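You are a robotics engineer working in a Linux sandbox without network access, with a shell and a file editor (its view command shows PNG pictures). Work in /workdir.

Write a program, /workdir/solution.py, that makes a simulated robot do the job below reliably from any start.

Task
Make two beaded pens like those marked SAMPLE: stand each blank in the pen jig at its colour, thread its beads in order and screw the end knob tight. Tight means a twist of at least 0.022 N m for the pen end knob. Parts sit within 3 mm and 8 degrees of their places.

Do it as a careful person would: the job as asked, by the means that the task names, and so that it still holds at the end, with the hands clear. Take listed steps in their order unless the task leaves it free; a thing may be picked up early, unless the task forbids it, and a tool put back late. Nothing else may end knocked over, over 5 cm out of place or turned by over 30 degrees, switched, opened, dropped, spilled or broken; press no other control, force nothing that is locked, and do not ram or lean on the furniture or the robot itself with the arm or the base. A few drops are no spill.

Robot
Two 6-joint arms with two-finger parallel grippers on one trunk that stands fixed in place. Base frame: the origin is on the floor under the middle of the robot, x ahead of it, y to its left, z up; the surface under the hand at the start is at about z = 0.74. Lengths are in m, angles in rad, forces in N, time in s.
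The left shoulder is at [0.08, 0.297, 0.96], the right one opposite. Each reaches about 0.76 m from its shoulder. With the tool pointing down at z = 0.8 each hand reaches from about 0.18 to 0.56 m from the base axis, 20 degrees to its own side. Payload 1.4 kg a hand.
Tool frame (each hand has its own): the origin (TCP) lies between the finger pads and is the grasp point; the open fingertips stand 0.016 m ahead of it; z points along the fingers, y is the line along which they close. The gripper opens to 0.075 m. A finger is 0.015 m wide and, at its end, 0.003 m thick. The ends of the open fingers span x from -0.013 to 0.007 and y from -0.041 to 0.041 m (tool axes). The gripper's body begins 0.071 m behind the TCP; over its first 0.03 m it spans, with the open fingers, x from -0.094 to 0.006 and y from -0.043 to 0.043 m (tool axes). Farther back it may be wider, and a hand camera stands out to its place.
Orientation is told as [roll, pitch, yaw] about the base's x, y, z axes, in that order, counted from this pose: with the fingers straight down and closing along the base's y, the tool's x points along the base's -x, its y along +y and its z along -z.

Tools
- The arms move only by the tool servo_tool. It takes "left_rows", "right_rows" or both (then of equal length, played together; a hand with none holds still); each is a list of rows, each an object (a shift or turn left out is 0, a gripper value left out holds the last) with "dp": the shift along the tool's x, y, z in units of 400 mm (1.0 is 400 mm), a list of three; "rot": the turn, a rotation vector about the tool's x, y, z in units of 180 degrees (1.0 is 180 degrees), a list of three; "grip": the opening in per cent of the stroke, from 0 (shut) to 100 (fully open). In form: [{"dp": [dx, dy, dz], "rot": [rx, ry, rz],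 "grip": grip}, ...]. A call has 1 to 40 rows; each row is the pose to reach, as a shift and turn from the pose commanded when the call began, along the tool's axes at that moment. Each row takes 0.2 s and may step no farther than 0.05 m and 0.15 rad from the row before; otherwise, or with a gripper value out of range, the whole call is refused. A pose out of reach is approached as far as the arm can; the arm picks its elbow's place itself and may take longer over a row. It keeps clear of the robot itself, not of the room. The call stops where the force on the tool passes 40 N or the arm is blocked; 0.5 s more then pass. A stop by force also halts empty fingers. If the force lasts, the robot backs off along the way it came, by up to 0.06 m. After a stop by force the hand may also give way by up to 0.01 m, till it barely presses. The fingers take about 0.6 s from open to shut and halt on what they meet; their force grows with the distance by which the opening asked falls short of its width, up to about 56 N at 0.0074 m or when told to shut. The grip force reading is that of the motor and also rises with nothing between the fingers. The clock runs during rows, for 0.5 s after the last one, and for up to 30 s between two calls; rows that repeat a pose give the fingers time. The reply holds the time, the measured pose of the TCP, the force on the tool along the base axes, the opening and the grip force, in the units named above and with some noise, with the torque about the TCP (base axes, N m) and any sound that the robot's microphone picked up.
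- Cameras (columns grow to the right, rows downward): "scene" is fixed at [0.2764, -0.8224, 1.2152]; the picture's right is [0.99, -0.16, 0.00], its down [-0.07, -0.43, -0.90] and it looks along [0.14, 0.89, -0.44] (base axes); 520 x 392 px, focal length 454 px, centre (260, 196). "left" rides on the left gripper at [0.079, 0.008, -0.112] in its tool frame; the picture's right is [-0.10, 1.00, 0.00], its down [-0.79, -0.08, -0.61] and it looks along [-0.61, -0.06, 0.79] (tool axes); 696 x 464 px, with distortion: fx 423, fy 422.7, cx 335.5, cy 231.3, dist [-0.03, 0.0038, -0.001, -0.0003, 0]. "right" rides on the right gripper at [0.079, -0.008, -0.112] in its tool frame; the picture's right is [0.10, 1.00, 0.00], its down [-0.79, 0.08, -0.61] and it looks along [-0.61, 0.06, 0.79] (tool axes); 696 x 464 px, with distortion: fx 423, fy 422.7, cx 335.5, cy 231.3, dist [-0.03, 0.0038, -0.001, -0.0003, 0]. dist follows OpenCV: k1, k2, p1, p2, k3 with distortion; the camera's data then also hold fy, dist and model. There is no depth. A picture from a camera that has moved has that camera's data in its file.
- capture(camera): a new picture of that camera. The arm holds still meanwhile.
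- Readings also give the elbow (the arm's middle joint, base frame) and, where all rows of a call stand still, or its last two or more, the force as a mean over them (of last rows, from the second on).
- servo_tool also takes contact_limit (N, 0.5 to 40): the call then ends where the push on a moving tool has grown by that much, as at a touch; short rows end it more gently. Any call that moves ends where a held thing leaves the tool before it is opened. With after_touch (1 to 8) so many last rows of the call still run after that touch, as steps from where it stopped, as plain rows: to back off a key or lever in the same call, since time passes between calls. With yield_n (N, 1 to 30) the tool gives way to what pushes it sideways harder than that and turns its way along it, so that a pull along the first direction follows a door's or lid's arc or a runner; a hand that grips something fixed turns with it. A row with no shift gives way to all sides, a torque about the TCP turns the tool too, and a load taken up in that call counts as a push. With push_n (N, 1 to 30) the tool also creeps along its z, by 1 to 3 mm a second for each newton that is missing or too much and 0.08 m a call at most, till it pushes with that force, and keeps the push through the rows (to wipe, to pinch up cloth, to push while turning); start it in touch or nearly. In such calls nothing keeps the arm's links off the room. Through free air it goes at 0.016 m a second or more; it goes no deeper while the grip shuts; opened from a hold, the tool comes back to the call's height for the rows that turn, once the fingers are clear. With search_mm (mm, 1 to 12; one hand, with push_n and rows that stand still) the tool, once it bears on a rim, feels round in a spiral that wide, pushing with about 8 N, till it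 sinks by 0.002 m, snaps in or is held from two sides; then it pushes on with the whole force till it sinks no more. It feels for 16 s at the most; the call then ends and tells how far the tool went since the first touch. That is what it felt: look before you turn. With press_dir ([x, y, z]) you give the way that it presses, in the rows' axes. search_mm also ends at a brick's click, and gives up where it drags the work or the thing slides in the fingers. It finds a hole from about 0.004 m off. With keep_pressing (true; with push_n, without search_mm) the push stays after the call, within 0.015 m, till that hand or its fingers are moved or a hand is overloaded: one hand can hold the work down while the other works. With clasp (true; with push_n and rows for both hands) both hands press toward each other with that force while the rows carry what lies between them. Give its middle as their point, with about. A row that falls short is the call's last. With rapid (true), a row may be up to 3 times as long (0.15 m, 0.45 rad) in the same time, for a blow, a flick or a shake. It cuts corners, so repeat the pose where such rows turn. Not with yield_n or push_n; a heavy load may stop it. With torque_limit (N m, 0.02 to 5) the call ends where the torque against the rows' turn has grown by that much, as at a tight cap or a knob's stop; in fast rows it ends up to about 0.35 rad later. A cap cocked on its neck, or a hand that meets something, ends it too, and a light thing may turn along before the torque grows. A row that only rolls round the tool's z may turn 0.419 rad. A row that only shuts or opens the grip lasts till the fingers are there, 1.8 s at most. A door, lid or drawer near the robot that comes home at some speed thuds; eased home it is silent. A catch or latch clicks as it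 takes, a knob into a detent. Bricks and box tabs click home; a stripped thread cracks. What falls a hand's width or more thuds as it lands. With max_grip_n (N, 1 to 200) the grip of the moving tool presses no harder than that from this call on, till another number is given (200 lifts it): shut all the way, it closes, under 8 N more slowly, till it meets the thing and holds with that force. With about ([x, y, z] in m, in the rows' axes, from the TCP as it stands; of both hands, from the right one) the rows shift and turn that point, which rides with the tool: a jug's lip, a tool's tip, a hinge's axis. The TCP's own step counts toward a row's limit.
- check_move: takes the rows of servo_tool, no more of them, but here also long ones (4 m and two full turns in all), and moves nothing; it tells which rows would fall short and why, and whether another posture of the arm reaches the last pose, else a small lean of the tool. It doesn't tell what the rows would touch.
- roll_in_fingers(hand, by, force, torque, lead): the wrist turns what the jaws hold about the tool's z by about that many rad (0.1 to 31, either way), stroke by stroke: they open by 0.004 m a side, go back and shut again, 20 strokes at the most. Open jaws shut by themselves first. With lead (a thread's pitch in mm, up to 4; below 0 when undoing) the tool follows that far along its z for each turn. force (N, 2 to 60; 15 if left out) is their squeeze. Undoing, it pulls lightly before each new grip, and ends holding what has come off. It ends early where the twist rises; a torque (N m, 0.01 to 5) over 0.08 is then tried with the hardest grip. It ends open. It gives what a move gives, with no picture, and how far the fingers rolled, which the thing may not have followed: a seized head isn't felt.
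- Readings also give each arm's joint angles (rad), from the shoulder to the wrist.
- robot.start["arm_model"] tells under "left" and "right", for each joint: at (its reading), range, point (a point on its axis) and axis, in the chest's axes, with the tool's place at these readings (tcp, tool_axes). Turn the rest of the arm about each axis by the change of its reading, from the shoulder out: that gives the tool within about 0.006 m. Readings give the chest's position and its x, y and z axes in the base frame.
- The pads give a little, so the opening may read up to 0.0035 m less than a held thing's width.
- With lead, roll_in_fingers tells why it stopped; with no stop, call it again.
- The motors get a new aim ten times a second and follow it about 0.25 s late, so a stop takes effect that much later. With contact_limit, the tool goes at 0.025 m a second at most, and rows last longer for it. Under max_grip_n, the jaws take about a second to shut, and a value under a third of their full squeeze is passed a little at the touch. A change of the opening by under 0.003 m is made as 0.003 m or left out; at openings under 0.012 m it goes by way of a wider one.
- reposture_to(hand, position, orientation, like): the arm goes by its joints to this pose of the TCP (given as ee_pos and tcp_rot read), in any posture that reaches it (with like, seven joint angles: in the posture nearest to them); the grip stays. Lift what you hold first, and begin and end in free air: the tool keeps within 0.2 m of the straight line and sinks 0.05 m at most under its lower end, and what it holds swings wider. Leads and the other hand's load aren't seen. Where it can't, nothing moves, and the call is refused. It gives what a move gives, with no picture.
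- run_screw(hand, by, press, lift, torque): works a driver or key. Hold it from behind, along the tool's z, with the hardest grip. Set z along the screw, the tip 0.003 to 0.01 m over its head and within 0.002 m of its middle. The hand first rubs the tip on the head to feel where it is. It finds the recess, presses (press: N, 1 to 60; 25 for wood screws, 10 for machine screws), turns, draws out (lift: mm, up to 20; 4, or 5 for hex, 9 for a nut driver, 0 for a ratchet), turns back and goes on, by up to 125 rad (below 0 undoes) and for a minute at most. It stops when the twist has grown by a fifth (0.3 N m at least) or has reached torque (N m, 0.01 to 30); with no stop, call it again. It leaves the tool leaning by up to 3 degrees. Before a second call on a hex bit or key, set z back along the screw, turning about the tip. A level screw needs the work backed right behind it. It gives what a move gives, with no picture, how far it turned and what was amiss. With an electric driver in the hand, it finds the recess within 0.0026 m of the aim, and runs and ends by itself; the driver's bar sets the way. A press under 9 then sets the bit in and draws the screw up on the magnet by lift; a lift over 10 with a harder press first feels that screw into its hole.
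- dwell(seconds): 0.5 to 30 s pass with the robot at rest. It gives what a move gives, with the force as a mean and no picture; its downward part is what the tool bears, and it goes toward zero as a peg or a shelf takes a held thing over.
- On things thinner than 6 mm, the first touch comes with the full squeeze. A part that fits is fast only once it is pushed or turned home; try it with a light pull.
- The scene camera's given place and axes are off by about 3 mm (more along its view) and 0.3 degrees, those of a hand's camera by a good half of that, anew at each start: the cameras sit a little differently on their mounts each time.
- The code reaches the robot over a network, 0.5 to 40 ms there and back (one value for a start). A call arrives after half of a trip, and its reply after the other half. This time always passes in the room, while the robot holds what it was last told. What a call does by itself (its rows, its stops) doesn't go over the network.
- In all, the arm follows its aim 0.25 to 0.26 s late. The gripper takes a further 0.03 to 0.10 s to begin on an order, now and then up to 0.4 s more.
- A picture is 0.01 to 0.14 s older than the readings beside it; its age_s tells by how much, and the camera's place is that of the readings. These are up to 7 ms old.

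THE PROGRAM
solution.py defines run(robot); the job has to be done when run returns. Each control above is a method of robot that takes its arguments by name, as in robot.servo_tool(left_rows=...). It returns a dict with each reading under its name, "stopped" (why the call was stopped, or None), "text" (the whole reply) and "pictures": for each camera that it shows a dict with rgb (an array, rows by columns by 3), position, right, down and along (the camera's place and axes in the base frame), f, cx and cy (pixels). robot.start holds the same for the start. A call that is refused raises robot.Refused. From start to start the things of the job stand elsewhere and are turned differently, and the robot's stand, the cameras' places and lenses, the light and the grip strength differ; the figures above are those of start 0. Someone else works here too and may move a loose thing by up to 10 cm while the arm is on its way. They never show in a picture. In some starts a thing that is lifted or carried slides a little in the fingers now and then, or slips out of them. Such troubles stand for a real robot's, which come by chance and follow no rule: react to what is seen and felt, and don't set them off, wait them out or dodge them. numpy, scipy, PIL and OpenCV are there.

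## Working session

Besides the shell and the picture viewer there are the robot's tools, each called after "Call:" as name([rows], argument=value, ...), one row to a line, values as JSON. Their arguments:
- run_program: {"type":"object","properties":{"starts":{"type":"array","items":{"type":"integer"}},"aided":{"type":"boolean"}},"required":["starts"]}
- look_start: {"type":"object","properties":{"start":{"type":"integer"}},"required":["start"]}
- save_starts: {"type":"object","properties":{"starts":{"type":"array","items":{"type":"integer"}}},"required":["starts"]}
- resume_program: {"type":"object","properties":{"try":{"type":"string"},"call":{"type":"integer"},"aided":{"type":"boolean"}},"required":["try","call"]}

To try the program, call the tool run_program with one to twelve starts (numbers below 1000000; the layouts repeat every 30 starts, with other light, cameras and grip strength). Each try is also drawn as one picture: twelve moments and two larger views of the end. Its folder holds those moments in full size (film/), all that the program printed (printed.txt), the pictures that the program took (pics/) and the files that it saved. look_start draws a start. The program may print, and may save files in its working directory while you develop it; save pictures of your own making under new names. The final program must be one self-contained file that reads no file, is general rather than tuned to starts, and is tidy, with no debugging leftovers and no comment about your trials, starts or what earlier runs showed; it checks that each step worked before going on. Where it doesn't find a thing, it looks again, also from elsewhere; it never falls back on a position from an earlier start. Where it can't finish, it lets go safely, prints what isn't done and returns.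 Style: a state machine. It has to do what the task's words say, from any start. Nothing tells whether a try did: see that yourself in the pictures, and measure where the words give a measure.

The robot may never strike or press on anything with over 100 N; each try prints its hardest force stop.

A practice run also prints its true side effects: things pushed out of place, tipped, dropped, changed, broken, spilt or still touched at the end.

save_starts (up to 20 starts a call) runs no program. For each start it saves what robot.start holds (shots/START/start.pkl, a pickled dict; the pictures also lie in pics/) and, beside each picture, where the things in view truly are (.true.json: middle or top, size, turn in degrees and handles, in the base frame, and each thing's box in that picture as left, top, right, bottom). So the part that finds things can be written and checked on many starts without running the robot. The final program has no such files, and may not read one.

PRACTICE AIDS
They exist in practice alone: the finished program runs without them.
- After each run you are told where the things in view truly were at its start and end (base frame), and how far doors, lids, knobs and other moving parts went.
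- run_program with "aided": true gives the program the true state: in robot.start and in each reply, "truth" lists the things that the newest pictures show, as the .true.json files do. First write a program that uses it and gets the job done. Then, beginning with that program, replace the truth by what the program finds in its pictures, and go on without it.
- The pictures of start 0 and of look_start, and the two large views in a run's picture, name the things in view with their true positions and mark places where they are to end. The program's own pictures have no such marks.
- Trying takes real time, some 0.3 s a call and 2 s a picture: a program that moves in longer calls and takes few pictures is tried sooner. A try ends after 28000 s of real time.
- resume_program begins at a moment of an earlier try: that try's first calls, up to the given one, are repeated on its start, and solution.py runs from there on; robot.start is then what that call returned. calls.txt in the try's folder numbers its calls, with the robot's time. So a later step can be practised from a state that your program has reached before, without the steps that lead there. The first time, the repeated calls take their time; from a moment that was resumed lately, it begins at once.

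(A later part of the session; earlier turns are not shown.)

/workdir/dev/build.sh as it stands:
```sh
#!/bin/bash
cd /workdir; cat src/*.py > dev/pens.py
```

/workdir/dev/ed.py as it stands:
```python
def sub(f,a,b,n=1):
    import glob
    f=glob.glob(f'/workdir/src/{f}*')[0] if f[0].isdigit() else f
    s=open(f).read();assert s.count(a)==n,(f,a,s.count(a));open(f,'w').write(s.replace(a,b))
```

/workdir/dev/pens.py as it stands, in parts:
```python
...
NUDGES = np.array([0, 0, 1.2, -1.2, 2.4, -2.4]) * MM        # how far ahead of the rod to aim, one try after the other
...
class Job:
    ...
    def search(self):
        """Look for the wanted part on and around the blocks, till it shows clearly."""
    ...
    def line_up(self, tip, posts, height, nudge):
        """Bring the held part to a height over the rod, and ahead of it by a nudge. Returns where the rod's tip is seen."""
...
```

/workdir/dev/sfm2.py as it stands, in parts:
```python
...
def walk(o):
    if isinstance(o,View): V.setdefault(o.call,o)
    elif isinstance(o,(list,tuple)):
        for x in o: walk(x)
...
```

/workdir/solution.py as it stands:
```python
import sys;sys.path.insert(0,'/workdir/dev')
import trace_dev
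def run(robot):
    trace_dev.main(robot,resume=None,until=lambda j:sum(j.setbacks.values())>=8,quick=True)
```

```bash
cd /workdir; cat > tmp/e.py <<'EOF'
import sys; sys.path.insert(0,'dev')
from ed import sub
sub('80','''        for nudge in NUDGES:
            tip = self.line_up(tip, posts, 0.0035, nudge)
''','''        for attempt, nudge in enumerate(NUDGES):
            if attempt % 2:
                any(posts)      # watch from another side, if there is one
            tip = self.line_up(tip, posts, 0.0035, nudge)
''')
EOF
python tmp/e.py; sh dev/build.sh; cat src/10_geom.py src/20_arm.py
```

```text
# ---------------------------------------------------------------- geometry

def rot_x(a):
    c, s = math.cos(a), math.sin(a)
    return np.array([[1, 0, 0], [0, c, -s], [0, s, c]])


def rot_y(a):
    c, s = math.cos(a), math.sin(a)
    return np.array([[c, 0, s], [0, 1, 0], [-s, 0, c]])


def rot_z(a):
    c, s = math.cos(a), math.sin(a)
    return np.array([[c, -s, 0], [s, c, 0], [0, 0, 1]])


def rot_exp(vector):
    return cv2.Rodrigues(np.asarray(vector, float))[0]


def rot_log(matrix):
    return Rotation.from_matrix(matrix).as_rotvec()


def norm(v):
    return np.linalg.norm(v, axis=-1)


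def unit(v):
    v = np.asarray(v, float)
    return v / np.maximum(norm(v), 1e-12)[..., None]


def angle_between(a, b):
    return math.acos(np.clip(unit(a) @ unit(b), -1, 1))


def swing(a, b):
    """The smallest rotation that takes direction a to direction b."""
    axis = np.cross(a, b)
    if norm(axis) < 1e-9:
        axis = np.cross(a, [0.3, 0.5, 0.8])
    return rot_exp(unit(axis) * angle_between(a, b))


def wrap(a):
    return (a + math.pi) % (2 * math.pi) - math.pi


def level(v):
    return np.array([v[0], v[1], 0.0])


def heading(v):
    return math.atan2(v[1], v[0])


def meeting(points, directions, expected):
    """Slide points along their lines till they are nearest to each other, and somewhat to where they are expected."""
    along = np.array([np.outer(d, d) for d in unit(directions)])
    across = np.eye(3) - along
    middle = np.linalg.solve(across.sum(0) + 0.1 * np.eye(3), np.einsum('nij,nj->i', across, points) + 0.1 * expected)
    return points + np.einsum('nij,nj->ni', along, middle - points)


@dataclass
class Pose:
    p: np.ndarray
    R: np.ndarray

    def __matmul__(self, other):
        return Pose(self.p + self.R @ other.p, self.R @ other.R)

    def inverse(self):
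        return Pose(-self.R.T @ self.p, self.R.T)

    def apply(self, points):
        return np.asarray(points) @ self.R.T + self.p

    def local(self, points):
        return (np.asarray(points) - self.p) @ self.R

    def shifted(self, shift):
        return Pose(self.p + shift, self.R)

    def turned(self, R, about):
        return Pose(about + R @ (self.p - about), R @ self.R)

    def toward(self, other, t):
        return Pose(self.p + t * (other.p - self.p), self.R @ rot_exp(t * rot_log(self.R.T @ other.R)))


FINGERS_DOWN = np.diag([-1.0, 1.0, -1.0])


def attitude(yaw, pitch, roll=0.0):
    """Tool axes for fingers that point down, raised by pitch toward the heading yaw."""
    return rot_z(yaw) @ rot_y(-pitch) @ rot_x(roll) @ FINGERS_DOWN


# ---------------------------------------------------------------- arm model

JOINT_LOW = np.array([-2.583, -1.536, 0.26, -1.536, 0.035, -2.059])
JOINT_HIGH = np.array([3.019, 2.059, 3.054, 1.536, 3.107, 2.059])
UPPER_ARM = 0.264
FOREARM = np.array([-0.06, 0.0, 0.245])
WRIST_LINK = 0.074
WRIST_TO_TCP = np.array([0.044, 0.0, 0.1663])
JOINT_SAG = np.array([0.0, 0.04, 0.04, 0.45, 0.55, 0.0]) * DEG      # per N m of gravity load
JOINT_PLAY = np.array([0.11, 0.0, 0.0, 0.09, 0.09, 0.0]) * DEG
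CAMERA_TURN = {'left': [-0.49604, -0.54753, 1.60175], 'right': [-0.53352, -0.48400, 1.41570]}
FULL_GAP = 0.075
FINGER_TIP = 0.0153
GRIP = np.array([0.001, 0.0, 0.0095])       # where a held part sits between the pads
# Sections through a finger in tool axes: z, x of the back edge, x of the front edge, thickness.
FINGER_SECTIONS = np.array([[FINGER_TIP, -0.0058, 0.006, 0.0028], [-0.011, -0.0262, 0.006, 0.0073],
                            [-0.035, -0.050, 0.007, 0.022], [-0.052, -0.094, 0.007, 0.035],
                            [-0.062, -0.094, 0.007, 0.035]])


def finger_corners(gap, sign, first=0, last=None):
    return np.array([[x, sign * (gap / 2 + y), z] for z, back, front, thick in FINGER_SECTIONS[first:last]
                     for x in (back, front) for y in (0, thick)])


def finger_spheres():
    """Spheres (x, y from the pad, z, radius) that fill one finger."""
    spheres = []
    for z in (0.0141, 0.0115, 0.0085, 0.005, 0.001, -0.0035, -0.009, -0.015, -0.022, -0.031, -0.042, -0.054):
        back, front, thick = (np.interp(-z, -FINGER_SECTIONS[:, 0], FINGER_SECTIONS[:, i]) for i in (1, 2, 3))
        radius = min(thick / 2, 0.009)
        count = math.ceil((front - back - 2 * radius) / (1.8 * radius)) + 1
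        for x in np.linspace(back + radius, front - radius, count):
            spheres += [(x, y, z, radius) for y in {radius, thick - radius}]
    return np.array(spheres)


FINGER_SPHERES = finger_spheres()
BODY_SPHERES = np.array([(x, y, -0.075, 0.016) for x in (-0.08, -0.055, -0.03, -0.005) for y in (-0.035, 0, 0.035)]
                        + [(-0.044, 0, z, 0.032) for z in (-0.11, -0.14, -0.17)]
                        + [(x, 0, -0.12, 0.01) for x in (0.0, 0.02, 0.04, 0.06)])


class Hand:
    """One arm: its kinematics, its calibration and what it was last told and last read."""

    def __init__(self, name, chest):
        self.name = name
        self.side = 1 if name == 'left' else -1
        self.base = np.array([0.06, 0.3 * self.side, 0.0]) + chest
        self.tool_at_zero = np.array([[1.0, 0, 0], [0, 0, -self.side], [0, self.side, 0]])
        self.mount = Pose(np.array([0.079, 0.0078 * self.side, -0.1124]), rot_exp(CAMERA_TURN[name]))
        self.offsets = np.zeros(6)      # true minus read zero of each joint
        self.shift = np.zeros(3)        # true minus read place of the whole arm
        self.gain = np.ones(3)          # takes the colour cast out of its camera's pictures
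        self.lag = 0.0          # the side of its play on which the first joint rests
        self.told = None        # commanded joint angles
        self.adrift = False     # a stop has left the commanded angles in doubt
        self.read = None        # joint angles that the motors report
        self.gap = FULL_GAP
        self.rest = self.solve(Pose(np.array([0.29, 0.33 * self.side, 1.0]), attitude(0, 0.3)))
        self.load = np.zeros((0, 4))    # spheres, in tool axes, around what the fingers hold

    def chain(self, q):
        """The tool pose, and a point on and the direction of each joint's axis."""
        plane = rot_z(-self.side * q[0])
        link = plane @ rot_y(q[1] + q[2] + q[3])
        shoulder = self.base + 0.02 * plane[:, 0]
        elbow = shoulder + plane @ rot_y(q[1])[:, 2] * UPPER_ARM
        knuckle = elbow + plane @ rot_y(q[1] + q[2]) @ FOREARM
        wrist = knuckle + link[:, 2] * WRIST_LINK
        flange = link @ rot_x(-self.side * q[4])
        R = flange @ rot_y(q[5]) @ self.tool_at_zero
        points = np.array([self.base, shoulder, elbow, knuckle, wrist, wrist])
        axes = np.array([-self.side * UP, *[plane[:, 1]] * 3, -self.side * link[:, 0], flange[:, 1]])
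        return Pose(wrist + R @ WRIST_TO_TCP, R), points, axes

    def solve(self, pose):
        """Joint angles of the ideal arm for a tool pose; None out of reach."""
        wrist = pose.p - pose.R @ WRIST_TO_TCP - self.base
        azimuth = heading(wrist)
        R = rot_z(-azimuth) @ pose.R
        yaw = math.acos(min(1.0, max(-1.0, -self.side * R[1, 2])))
        pitch = (math.atan2(R[0, 2], R[2, 2]) + 1) % (2 * math.pi) - 1
        out = math.hypot(wrist[0], wrist[1]) - 0.02 - WRIST_LINK * math.sin(pitch)
        high = wrist[2] - WRIST_LINK * math.cos(pitch)
        forearm = math.hypot(FOREARM[0], FOREARM[2])
        cosine = (out ** 2 + high ** 2 - UPPER_ARM ** 2 - forearm ** 2) / (2 * UPPER_ARM * forearm)
        if abs(cosine) > 1:
            return None
        bend = math.acos(cosine)
        shoulder = math.atan2(out, high) - math.atan2(forearm * math.sin(bend), UPPER_ARM + forearm * cosine)
        elbow = bend - math.atan2(FOREARM[0], FOREARM[2])
        rest = (rot_y(pitch) @ rot_x(-self.side * yaw)).T @ R @ self.tool_at_zero.T
        return np.array([-self.side * azimuth, shoulder, elbow, pitch - shoulder - elbow, yaw,
                         math.atan2(rest[0, 2], rest[0, 0])])

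    def error(self, q):
        """True minus read joint angles: the zero offsets and the give under gravity."""
        tool, points, axes = self.chain(q)
        masses = np.array([1.3, 1.0, 0.45, 1.1])
        centres = np.array([points[1:3].mean(0), points[2:4].mean(0), points[3:5].mean(0),
                            points[4] + 0.058 * tool.R[:, 2]])
        load = np.zeros(6)
        for j in range(1, 5):
            lever = masses[j - 1:] @ (centres[j - 1:] - points[j])
            load[j] = 9.81 * (axes[j, 1] * lever[0] - axes[j, 0] * lever[1])
        return self.offsets + JOINT_SAG * load + JOINT_PLAY * np.tanh(load / 0.05)

    def true_joints(self, q, lag=0.0):
        true = q + self.error(q)
        true[0] -= lag * JOINT_PLAY[0]
        return true

    def pose_at(self, q, lag=0.0):
        return self.chain(self.true_joints(q, lag))[0].shifted(self.shift)

    @property
    def pose(self):
        return self.pose_at(self.read, self.lag)

    @property
    def aim(self):
        return self.pose_at(self.told)

    def joints_for(self, pose, margin=0.03):
        """The joint angles to command so that the tool truly gets there; None out of reach."""
        q = self.solve(pose.shifted(-self.shift))
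        if q is None:
            return None
        q = q - self.error(q)
        return q if self.freedom(q) > margin else None

    def reach(self, pose):
        """Like joints_for, but at the end of a joint's range the tool may lean a little about its grip."""
        q = self.joints_for(pose, 0.015)
        if q is not None:
            return q

        def miss(q):
            tool = self.pose_at(q)
            return np.r_[(tool.apply(GRIP) - pose.apply(GRIP)) / (0.3 * MM), rot_log(tool.R.T @ pose.R) / (8 * DEG)]

        bounds = JOINT_LOW + 0.015, JOINT_HIGH - 0.015
        guess = self.solve(pose)
        fit = least_squares(miss, np.clip(self.told if guess is None else guess, *bounds), bounds=bounds, max_nfev=60)
        if norm(fit.fun) > 1:
            raise Setback(f'out of reach for the {self.name} hand')
        return fit.x

    @staticmethod
    def freedom(q):
        return min((q - JOINT_LOW).min(), (JOINT_HIGH - q).min())

    @staticmethod
    def strain(q):
        """How far the tool may be from where it is thought to be because the elbow is stretched."""
        return max(0.0, 55 - q[2] / DEG) * 0.6 * MM

    def tool_spheres(self, gap):
        fingers = [(FINGER_SPHERES + [0, gap / 2, 0, 0]) * [1, sign, 1, 1] for sign in (-1, 1)]
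        camera = np.r_[self.mount.apply([0, 0, -0.012]), 0.018]
        return np.vstack([*fingers, BODY_SPHERES, camera])

    def spheres(self, q, gap, loaded=False):
        """Spheres (x, y, z, radius) around fingers, gripper, camera and arm at commanded angles q."""
        tool, points, axes = self.chain(self.true_joints(q))
        local = np.vstack([self.tool_spheres(gap), self.load[:loaded * len(self.load)]])
        motor = self.side * axes[4]
        links = [(*(points[4] + d * motor), 0.037) for d in (0.045, 0.078)]
        for a, b, count, radius in ((4, 3, 3, 0.04), (3, 2, 8, 0.045), (2, 1, 6, 0.05)):
            links += [(*point, radius) for point in np.linspace(points[a], points[b], count)[1:]]
        return np.vstack([np.c_[tool.apply(local[:, :3]), local[:, 3]], links]) + np.r_[self.shift, 0]


@dataclass
class Solid:
    """An upright box, grown sideways by a radius; with no length and width it is a cylinder."""
    x: float
    y: float
    low: float
    high: float
    radius: float = 0.0
    length: float = 0.0
    width: float = 0.0
    yaw: float = 0.0

    @classmethod
    def around(cls, points):
        (x, y), (length, width), degrees = cv2.minAreaRect(np.float32(points[:, :2]))
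        return cls(x, y, points[:, 2].min(), points[:, 2].max(), 0.0, length, width, degrees * DEG)

    @property
    def frame(self):
        return Pose(np.array([self.x, self.y, (self.low + self.high) / 2]), rot_z(self.yaw))

    @property
    def halves(self):
        return np.array([self.length / 2 + self.radius, self.width / 2 + self.radius, (self.high - self.low) / 2])

    @property
    def corners(self):
        return self.frame.apply(np.array(list(itertools.product((-1, 1), repeat=3))) * self.halves)

    def may_hide(self, point, eye):
        """False where the point and the eye lie outside the same face."""
        a, b = self.frame.local([point, eye])
        return not ((np.minimum(abs(a), abs(b)) > self.halves) & (a * b > 0)).any()


class Space:
    """The table and the solids on it."""

    def __init__(self, solids=()):
        rows = [(s.x, s.y, s.low, s.high, s.radius, s.length / 2, s.width / 2, s.yaw) for s in solids]
        self.solids = np.array(rows).reshape(-1, 8)

    def distances(self, spheres):
        """How far each sphere is from each solid."""
        x, y, low, high, radius, length, width, yaw = self.solids.T
        dx, dy, z = spheres[:, :1] - x, spheres[:, 1:2] - y, spheres[:, 2:3]
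        along, across = abs(dx * np.cos(yaw) + dy * np.sin(yaw)) - length, abs(dy * np.cos(yaw) - dx * np.sin(yaw)) - width
        side = np.hypot(np.maximum(along, 0), np.maximum(across, 0)) + np.minimum(np.maximum(along, across), 0) - radius
        over = np.maximum(z - high, low - z)
        return np.hypot(np.maximum(side, 0), np.maximum(over, 0)) + np.minimum(np.maximum(side, over), 0) - spheres[:, 3:]

    def clearance(self, spheres, table=True):
        floor = (spheres[:, 2] - spheres[:, 3]).min() - TABLE if table else 1.0
        return min(floor, self.distances(spheres).min(initial=1.0))


def separation(a, b):
    """The smallest gap between two sets of spheres."""
    return (cdist(a[:, :3], b[:, :3]) - a[:, 3:] - b[:, 3]).min()
```

```bash
cd /workdir; cat > dev/lint.py <<'EOF'
import ast,re,sys,collections
src=open(sys.argv[1]).read();tree=ast.parse(src)
names=collections.Counter(re.findall(r'[A-Za-z_][A-Za-z_0-9]*',src))
for n in ast.walk(tree):
    if isinstance(n,(ast.FunctionDef,ast.ClassDef)) and names[n.name]<2: print('unused def',n.name)
    if isinstance(n,(ast.Import,ast.ImportFrom)):
        for a in n.names:
            if names[(a.asname or a.name)]<2: print('unused import',a.name)
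    if isinstance(n,ast.Assign):
        for t in n.targets:
            for x in ast.walk(t):
                nm=x.id if isinstance(x,ast.Name) else x.attr if isinstance(x,ast.Attribute) else None
                if nm and names[nm]<2: print('unused name',nm,n.lineno)
    if isinstance(n,ast.FunctionDef):
        loads={x.id for x in ast.walk(n) if isinstance(x,ast.Name) and isinstance(x.ctx,ast.Load)}
        stores={x.id for x in ast.walk(n) if isinstance(x,ast.Name) and isinstance(x.ctx,ast.Store)}|{a.arg for a in n.args.args}
        for s in stores-loads-{'_','self'}: print('unused local',n.name,s)
print('long lines',sum(len(l)>140 for l in src.split('\n')),max(map(len,src.split('\n'))))
print([ (i+1,l.strip()[:110]) for i,l in enumerate(src.split('\n')) if re.search(r'print\(|open\(|start ?\d|trial|debug|TODO',l)])
EOF
python dev/lint.py dev/pens.py
```

```text
unused def __matmul__
unused name SIDES 991
long lines 0 139
[(1246, 'def footprint(solids, grow):'), (1373, '_, saturation, brightness = np.median(top[footprint([face], 0)], 0)'), (1441, 'known = footprint(self.tall_solids() + self.boards + [s for part in self.parts for s in part.solids], 0.008)'), (1451, 'wood = WOOD.likeness(mosaic(views, HOLDER_TOP)) * ~footprint(self.fixtures, 0.008)'), (2034, "print(f'{self.state.value}: {trouble}')"), (2357, "print(f'Not done: the {name} blank does not stand in the jig.')"), (2360, "print(f'Not done: the {name} pen ' + (f'lacks {missing}.' if missing else 'is not screwed tight.'))"), (2362, "print(f'The {name} pen is done.')")]
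```

```bash
cd /workdir; grep -n "SIDES" -B3 -A3 src/*.py | cut -c1-200; grep -n SIDES dev/*.py | grep -v pens | head; cat src/50_parts.py
```

```text
src/50_parts.py-139-class Patch:
src/50_parts.py-140-    """The piece of a picture where a part is expected, seen head-on, as evidence for that kind of part."""
src/50_parts.py-141-    RAYS = np.stack([np.cos(np.arange(48) * 7.5 * DEG), np.sin(np.arange(48) * 7.5 * DEG)], 1).astype(np.float32)
src/50_parts.py:142:    SIDES = RAYS[np.arange(48) % 3 != 2] @ rot_z(3.75 * DEG)[:2, :2].astype(np.float32)
src/50_parts.py-143-
src/50_parts.py-144-    def __init__(self, view, pose, kind, hidden, margin=0.012):
src/50_parts.py-145-        self.kind, self.middle = kind, kind.middle
# ---------------------------------------------------------------- parts and their outlines

@dataclass(frozen=True)
class Colour:
    """A range of hue (degrees), saturation and brightness (the table has 100)."""
    hue: float
    spread: float
    pale: float
    vivid: float = 2.0
    dark: float = 22.0
    bright: float = 999.0
    bleaches: bool = False      # in strong light it shows as white

    def likeness(self, hsv):
        off = abs((hsv[..., 0] - self.hue + 180) % 360 - 180)
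        terms = [(self.spread - off) / (0.4 * self.spread), (hsv[..., 1] - self.pale) / (0.03 + 0.25 * abs(self.pale)),
                 (self.vivid - hsv[..., 1]) / 0.06, (hsv[..., 2] - self.dark) / (1 + 0.25 * self.dark),
                 (self.bright - hsv[..., 2]) / (0.3 * self.bright)]
        glare = [(hsv[..., 2] - 135) / 30, (0.2 - hsv[..., 1]) / 0.06]
        return np.maximum(np.clip(terms, 0, 1).prod(0), self.bleaches * np.clip(glare, 0, 1).prod(0)).astype(np.float32)


class Contrast:
    """Stands in for the colour of a colourless part in a hand: lighter than the fingers and unlike the wall behind."""

    @staticmethod
    def likeness(hsv):
        fingers, wall = np.percentile(hsv[..., 2], (15, 70)) + 1
        terms = [(hsv[..., 2] / fingers - 1.4) / 0.4, (abs(hsv[..., 2] / wall - 1) - 0.04) / 0.1]
        return cv2.morphologyEx(np.clip(terms, 0, 1).prod(0).astype(np.float32), cv2.MORPH_OPEN, np.ones((5, 5)))


class Slender:
    """Stands in for the colour of an upright rod: brass, and unlike what lies left and right of it, such as wood."""

    @staticmethod
    def likeness(hsv):
        tone = np.dstack([3 * hsv[..., 1], 2 * np.log(hsv[..., 2] + 12)])
        unlike = norm(tone - ndimage.median_filter(tone, (1, 29, 1), mode='nearest'))
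        return BRASS.likeness(hsv) * np.clip((unlike - 0.06) / 0.12, 0, 1).astype(np.float32)


def lathe(*profile):
    """Points of a solid of revolution from pairs of radius and height in mm."""
    turns = np.arange(18) * 20 * DEG
    return np.array([(r * math.cos(a), r * math.sin(a), z) for r, z in profile for a in turns]) * [1.008 * MM, 1.008 * MM, MM]


def block(size, bevel):
    corners = np.array(list(itertools.product((-0.5, 0.5), repeat=3)))
    return np.vstack([corners * (np.array(size) - 2 * bevel * (1 - face)) for face in np.eye(3)]) * MM


@dataclass(eq=False)
class Kind:
    """A sort of part: its colour and the points whose hull is its shape, with z along its bore."""
    name: str
    colour: Colour
    points: np.ndarray
    bores: tuple = (-1, 1)      # the ends at which a hole shows
    square: bool = False        # it has to be gripped by opposite faces
    cut: tuple = ()             # the ends at which the shape merely leaves off
    ribbed: bool = False        # it has a ribbed dome
    blank: bool = False
    least: float = 0.55         # a poorer fit than this shows something else

    @property
    def size(self):
        return np.ptp(self.points, axis=0)

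    @property
    def middle(self):
        return self.points.min(0) + self.size / 2

    @property
    def height(self):
        return self.size[2]

    @property
    def radius(self):
        return norm(self.points[:, :2]).max()

    def unsteadiness(self, rotations):
        """From 0 where the part lies on a face or on its side to 1 where it needs something to lean on."""
        up = rotations[:, 2]
        steady = (up ** 4).sum(1) if self.square else up[:, 2] ** 4 + (1 - up[:, 2] ** 2) ** 2
        upside_down = np.maximum(-up[:, 2] - 0.2, 0) * (len(self.bores) == 1)
        return np.sqrt(np.maximum(2 - 2 * steady, 0)) * (self.points is not BALL) * (1 + 2 * self.ribbed) + 10 * upside_down


BALL = lathe(*[(math.sqrt(81 - z * z), z) for z in (-8, -6.2, -3.4, 0, 3.4, 6.2, 8)])
CUBE = block((15, 15, 15), 0.7)
PINK, TEAL = Colour(345, 22, 0.2), Colour(178, 30, 0.2)
WOOD, BRASS = Colour(30, 14, 0.28), Colour(44, 22, 0.16)
WHITE, BLACK, ANY_COLOUR = Colour(0, 999, -1, 0.18, 106), Colour(0, 999, -1, 0.38, 0, 70), Colour(0, 999, -1, dark=-1)
GOLD = Kind('gold spacer', Colour(40, 15, 0.42), lathe((6.6, -4), (8, -2.6), (8, 2.6), (6.6, 4)))
KNOB = Kind('end knob', WHITE, bores=(-1,), ribbed=True, least=0.45,
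            points=lathe((6.2, -7.75), (6.9, -7), (6.9, 0.8), (6.2, 3.8), (4.5, 6.1), (2.2, 7.4), (0, 7.75)))
CREAM = Kind('cream ball', Colour(48, 34, 0.055, 0.34, 65, bleaches=True), BALL)
DAISY = Kind('yellow daisy', Colour(52, 19, 0.24), lathe((9, -5), (10.1, -3.8), (10.1, 3.8), (9, 5)))
BARREL = Kind('white barrel', WHITE, lathe((5, -10.5), (6.6, -6.5), (7.4, -2.2), (7.4, 2.2), (6.6, 6.5), (5, 10.5)))
BOOK = Kind('red book', Colour(0, 14, 0.48), block((17.8, 11.8, 21.8), 0.7), square=True)
BEADS = [GOLD, CREAM, DAISY, BARREL, BOOK,
         Kind('pink ball', Colour(340, 19, 0.2, 0.68), BALL),
         Kind('green ball', Colour(116, 36, 0.2), BALL),
         Kind('blue ball', Colour(218, 24, 0.3), BALL),
         Kind('purple cube', Colour(270, 26, 0.26), CUBE, square=True),
         Kind('orange cube', Colour(24, 12, 0.5), CUBE, square=True)]
PALE = (CREAM, BARREL, KNOB)
LOOKALIKES = PALE + (GOLD, DAISY)       # strong light bleaches them all
# A blank's origin is the middle of its barrel.
BLANK_FOOT, BLANK_COLLAR, BLANK_TIP = -0.049, 0.039, 0.115
BLANKS = {name: Kind(f'{name} blank', colour, lathe((6, -35), (6, 35)), bores=(), blank=True)
          for name, colour in (('pink', PINK), ('teal', TEAL))}
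ROD, ROD_MIDDLE = Kind('rod', BRASS, lathe((1.5, -38), (1.5, 38)), bores=()), 0.077 * UP
RINGS = {name: Kind(f'{name} ring', colour, lathe((14, 0)), bores=())
         for name, colour in (('pink', Colour(328, 44, 0.08)), ('teal', TEAL))}
HOLDER = Kind('blank holder', WOOD, block((120, 60, 40), 0), bores=())
BOARD = Kind('bead board', Colour(36, 24, 0.16), block((180, 95, 12), 0), bores=())


def rod_piece(low, high, cut=(-1, 1)):
    """The stretch of an upright rod between two heights."""
    return Kind('rod', Slender, lathe((1.5, low / MM), (1.5, high / MM)), bores=(), cut=cut)


def to_hsv(rgb):
    return cv2.cvtColor(np.ascontiguousarray(rgb, np.float32), cv2.COLOR_RGB2HSV)


def blur(image, sigma):
    return cv2.GaussianBlur(image, (0, 0), sigma)


def slopes(image):
    return [cv2.Sobel(image, cv2.CV_32F, *order, scale=0.125) for order in ((1, 0), (0, 1))]


class Patch:
    """The piece of a picture where a part is expected, seen head-on, as evidence for that kind of part."""
    RAYS = np.stack([np.cos(np.arange(48) * 7.5 * DEG), np.sin(np.arange(48) * 7.5 * DEG)], 1).astype(np.float32)
    SIDES = RAYS[np.arange(48) % 3 != 2] @ rot_z(3.75 * DEG)[:2, :2].astype(np.float32)

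    def __init__(self, view, pose, kind, hidden, margin=0.012):
        self.kind, self.middle = kind, kind.middle
        self.points = kind.points - self.middle
        point = pose.apply(self.middle)
        ahead = unit(point - view.camera.p)
        right = unit(np.cross(ahead, UP + 0.001))
        self.frame = Pose(view.camera.p, np.array([right, np.cross(ahead, right), ahead]).T)
        self.close = view.scale(point) > 1.7 / MM
        self.step = max(0.3 * MM, 0.7 / view.scale(point), norm(self.points).max() / 110)
        self.zoom = norm(point - view.camera.p) / self.step
        self.half = int((norm(self.points).max() + margin) / self.step)
        grid = (np.moveaxis(np.mgrid[:2 * self.half + 1, :2 * self.half + 1][::-1], 0, -1) - self.half) * self.step
        pixels = view.project(point + grid @ self.frame.R[:, :2].T)
        self.rgb = sample(view.balanced(), pixels)
        clear = np.float32(view.inside(pixels, 1) & (sample(np.float32(hidden), pixels) < 0.01))
        inner = blur(cv2.erode(clear, np.ones((3, 3))), 1.0) ** 2
        usual = np.median(self.rgb.max(2)[clear > 0]) if clear.any() else 100
        likeness = kind.colour.likeness(to_hsv(blur(self.rgb, 0.7) * (100 / np.clip(usual, 40, 125))))
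        shade = np.log(blur(self.rgb, 1.0) + 12)
        light = shade.mean(2, keepdims=True)
        across, down = slopes(np.dstack([light, 1.5 * (shade - light)]))
        xx, yy, xy = (across * across).sum(2), (down * down).sum(2), (across * down).sum(2)
        peak = cv2.dilate(xx + yy, np.ones((5, 5))) + 0.012 ** 2
        self.edges = np.dstack([(xx - yy) / peak, 2 * xy / peak, *(3.6 * s for s in slopes(blur(likeness, 1.3)))]) * inner[..., None]
        self.grain = np.dstack([blur(self.edges[..., :2], 1.3), light, clear])
        self.area = np.dstack([blur(likeness * clear, 1.5), clear, light])

    def pixels(self, local):
        return (local[..., :2] / local[..., 2:] * self.zoom + self.half).astype(np.float32)

    def outline(self, centres, axes):
        """For each pose: the middle in the patch, and points and normals around the outline."""
        middle = self.pixels(centres)[:, None]
        corners = self.pixels(centres[:, None] + self.points @ axes.transpose(0, 2, 1)) - middle
        rim = np.take_along_axis(corners, (corners @ self.RAYS.T).argmax(1)[..., None], 1)
        chords = np.roll(rim, -1, 1) - rim
        lengths = norm(chords).astype(float) + 1e-4
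        walked = np.cumsum(lengths / lengths.sum(1, keepdims=True))
        wanted = (np.arange(len(rim) * 40) + 0.5) / 40
        k = np.searchsorted(walked, wanted)
        left = (walked[k] - wanted) * np.repeat(lengths.sum(1), 40)
        along = unit(chords.reshape(-1, 2)[k])
        points = (rim + chords).reshape(-1, 2)[k] - left[:, None] * along
        return middle, points.reshape(-1, 40, 2), (along[:, ::-1] * [1, -1]).reshape(-1, 40, 2)

    def colouring(self, centres):
        """For upright parts at these places: the share of the near side that has their colour, less that beside them."""
        near = -unit(level(self.frame.R[:, 2]))
        radius, height = self.kind.size[:2].mean() / 2, self.kind.height
        face = [0.9 * radius * rot_z(turn) @ near + rise * height * UP
                for turn in np.linspace(-0.8, 0.8, 5) for rise in np.linspace(-0.35, 0.35, 5)]
        beside = [(self.kind.radius + 1.2 * MM) * sign * self.frame.R[:, 0] for sign in (-1, 1)]
        face, beside = (sample(self.area, self.pixels(self.frame.local(centres[:, None] + spots)))[..., 0].mean(1)
                        for spots in (face, beside))
        return face - 0.5 * beside

    @staticmethod
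    def across(edges, normal):
        """From 1 where an edge in the picture runs across the normal to -1 where it runs along it."""
        x, y = normal[..., 0], normal[..., 1]
        return (x * x - y * y) * edges[..., 0] + 2 * x * y * edges[..., 1]

    def ribs(self, centres, axes):
        """How well the picture shows a dome with rough ribs above a smoothly shaded skirt, judged along circles."""
        ring, pole = self.RAYS @ axes[:, :, :2].transpose(0, 2, 1), axes[:, None, :, 2]
        score = 0
        for latitude, drop, weight in ((0.7, 0, 0.25), (0.4, 0, 0.2), (0.15, 0, 0.2), (0, 0.5, 0.2), (0, 2.5, -0.4), (0, 5.5, -0.25)):
            outward = math.cos(latitude) * ring + math.sin(latitude) * pole
            points = centres[:, None] + (0.7 - drop) * MM * pole + 6.9 * MM * outward
            facing = np.maximum(-(outward * unit(points)).sum(2) - 0.25, 0)
            grain = sample(self.grain, self.pixels(points))
            bend = 2 * grain[..., 2] - np.roll(grain[..., 2], 1, 1) - np.roll(grain[..., 2], -1, 1)
            worth = weight * (np.tanh((bend / 0.06) ** 2) - 0.3) - 0.24 * (weight < 0) * self.across(grain, unit(pole[..., :2]))
            score += (worth * grain[..., 3] * facing).sum(1) / (facing.sum(1) + 2)
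        return score

    def match(self, positions, rotations):
        """How well the part in each of these poses explains the patch, and how much of its outline is in view."""
        centres, axes = self.frame.local(positions + rotations @ self.middle), self.frame.R.T @ rotations
        middle, rim, normal = self.outline(centres, axes)
        bore = axes[:, :, 2]
        counts = np.ones(rim.shape[:2])
        for end in self.kind.cut:
            counts *= end * (normal * unit(bore[:, None, :2])).sum(2) < 0.3
        if self.kind.ribbed and self.kind.colour is WHITE:      # where it faces down, bright metal mirrors the table
            counts *= np.clip(0.6 - normal[..., 1], 0.3, 1)
        edges = sample(self.edges, middle + rim)
        contour = self.across(edges, normal) - 0.6 * (normal * edges[..., 2:]).sum(2)
        inside, outside = sample(self.area, middle + 0.65 * rim), sample(self.area, middle + rim + 1.8 * MM / self.step * normal)
        score = ((contour + 0.6 * (inside[..., 0] - outside[..., 0])) * counts).sum(1) / counts.sum(1)
        for end in self.kind.bores:
            mouth = centres + end * self.kind.height / 2 * bore
            facing = np.clip((-end * (bore * unit(mouth)).sum(1) - 0.2) / 0.35, 0, 1)
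            ring = self.RAYS[::6] @ axes[:, :, :2].transpose(0, 2, 1)
            hole, land = (sample(self.area, self.pixels(mouth[:, None] + r * ring)) for r in (1.1 * MM, 3.6 * MM))
            dark = np.tanh((land[..., 2] - hole[..., 2].mean(1, keepdims=True)) / 0.25) * land[..., 1] * hole[..., 1]
            score += 0.5 * facing * (np.sort(dark, 1)[:, :6].mean(1) - 0.25 * hole[..., 1].mean(1))
        if self.kind.ribbed and self.close:
            score += self.ribs(centres, axes)
        return score, (sample(self.area, middle + rim)[..., 1] * counts).sum(1) / counts.sum(1)


@dataclass
class Fit:
    pose: Pose
    score: float        # the match, less the doubt about the pose
    quality: float      # the match of what is in view
    seen: float         # the share of the outline that is in view


def fit_pose(patches, guesses, spread, turn=(0, 0, 0), doubt=None, rounds=9, keep=4):
    """Climb from the best guesses to the pose that the patches show.

    spread maps unit noise to a shift, turn scales the noise about the part's own axes, and
    doubt(positions, rotations) is taken off the match."""
    random = np.random.default_rng(0)

    def judge(positions, rotations):
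        score, seen = np.mean([patch.match(positions, rotations) for patch in patches], 0)
        return score - (doubt(positions, rotations) if doubt else 0), score, seen

    positions, rotations = np.array([g.p for g in guesses]), np.array([g.R for g in guesses])
    best = np.argsort(-judge(positions, rotations)[0])[:keep]
    positions, rotations = positions[best], rotations[best]
    brood = 120 // len(best)
    for size in np.geomspace(1, 0.07, rounds):
        noise = random.normal(size=(len(best), brood, 6)) * size
        noise[:, 0] = 0
        noise[:, 1::3, 3:] = 0
        positions = (positions[:, None] + noise[..., :3] @ np.transpose(spread)).reshape(-1, 3)
        rotations = np.repeat(rotations, brood, 0) @ Rotation.from_rotvec(noise[..., 3:].reshape(-1, 3) * turn).as_matrix()
        worth, score, seen = judge(positions, rotations)
        best = worth.reshape(-1, brood).argmax(1) + brood * np.arange(len(best))
        positions, rotations = positions[best], rotations[best]
    k = worth[best].argmax()
    return Fit(Pose(positions[k], rotations[k]), worth[best[k]], score[best[k]] / max(seen[best[k]], 0.35), seen[best[k]])


def forgiving(patches, fit):
    """The same fit, judged with each picture allowed to be a little off."""
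    offsets = np.array([(u, v, 0) for u in np.linspace(-2, 2, 9) for v in np.linspace(-2, 2, 9)])
    gains = []
    for patch in patches:
        score = patch.match(fit.pose.p + MM * offsets @ patch.frame.R.T, np.tile(fit.pose.R, (len(offsets), 1, 1)))[0]
        gains.append((score - 0.02 * norm(offsets) ** 2).max() - score[len(offsets) // 2])
    return Fit(fit.pose, fit.score + np.mean(gains), fit.quality + np.mean(gains) / max(fit.seen, 0.35), fit.seen)


def track(patches, prior, reach, turn=(0, 0, 0), trust=0.25, free=np.eye(3)):
    """Fit a pose that is expected within reach of prior, along the columns of free, and within these turns about its own axes."""
    noise = np.random.default_rng(1).normal(size=(400, 6)) * np.linspace(0, 1, 400)[:, None]
    guesses = [Pose(prior.p + free @ n[:3] * reach / 2, prior.R @ rot_exp(n[3:] * turn)) for n in noise]

    def doubt(positions, rotations):
        shift = norm(positions - prior.p) / (3 * MM)
        twist = (2 - 2 * rotations[:, :, 2] @ prior.R[:, 2]) / (10 * DEG) ** 2
        return trust * (np.log1p(shift ** 2 / 2) + 0.6 * np.log1p(twist / 2))

    return fit_pose(patches, guesses, 1.5 * MM * free, np.minimum(turn, 0.1), doubt, 11)
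```

```bash
cd /workdir; sed -i '/^    SIDES = RAYS/d' src/50_parts.py; sh dev/build.sh; python dev/lint.py dev/pens.py | head -3; cp dev/pens.py solution.py; python -c "import solution"; cp -r src src_bak_056
```

```text
unused def __matmul__
long lines 0 139
[(1245, 'def footprint(solids, grow):'), (1372, '_, saturation, brightness = np.median(top[footprint([face], 0)], 0)'), (1440, 'known = footprint(self.tall_solids() + self.boards + [s for part in self.parts for s in part.solids], 0.008)'), (1450, 'wood = WOOD.likeness(mosaic(views, HOLDER_TOP)) * ~footprint(self.fixtures, 0.008)'), (2033, "print(f'{self.state.value}: {trouble}')"), (2356, "print(f'Not done: the {name} blank does not stand in the jig.')"), (2359, "print(f'Not done: the {name} pen ' + (f'lacks {missing}.' if missing else 'is not screwed tight.'))"), (2361, "print(f'The {name} pen is done.')")]
```

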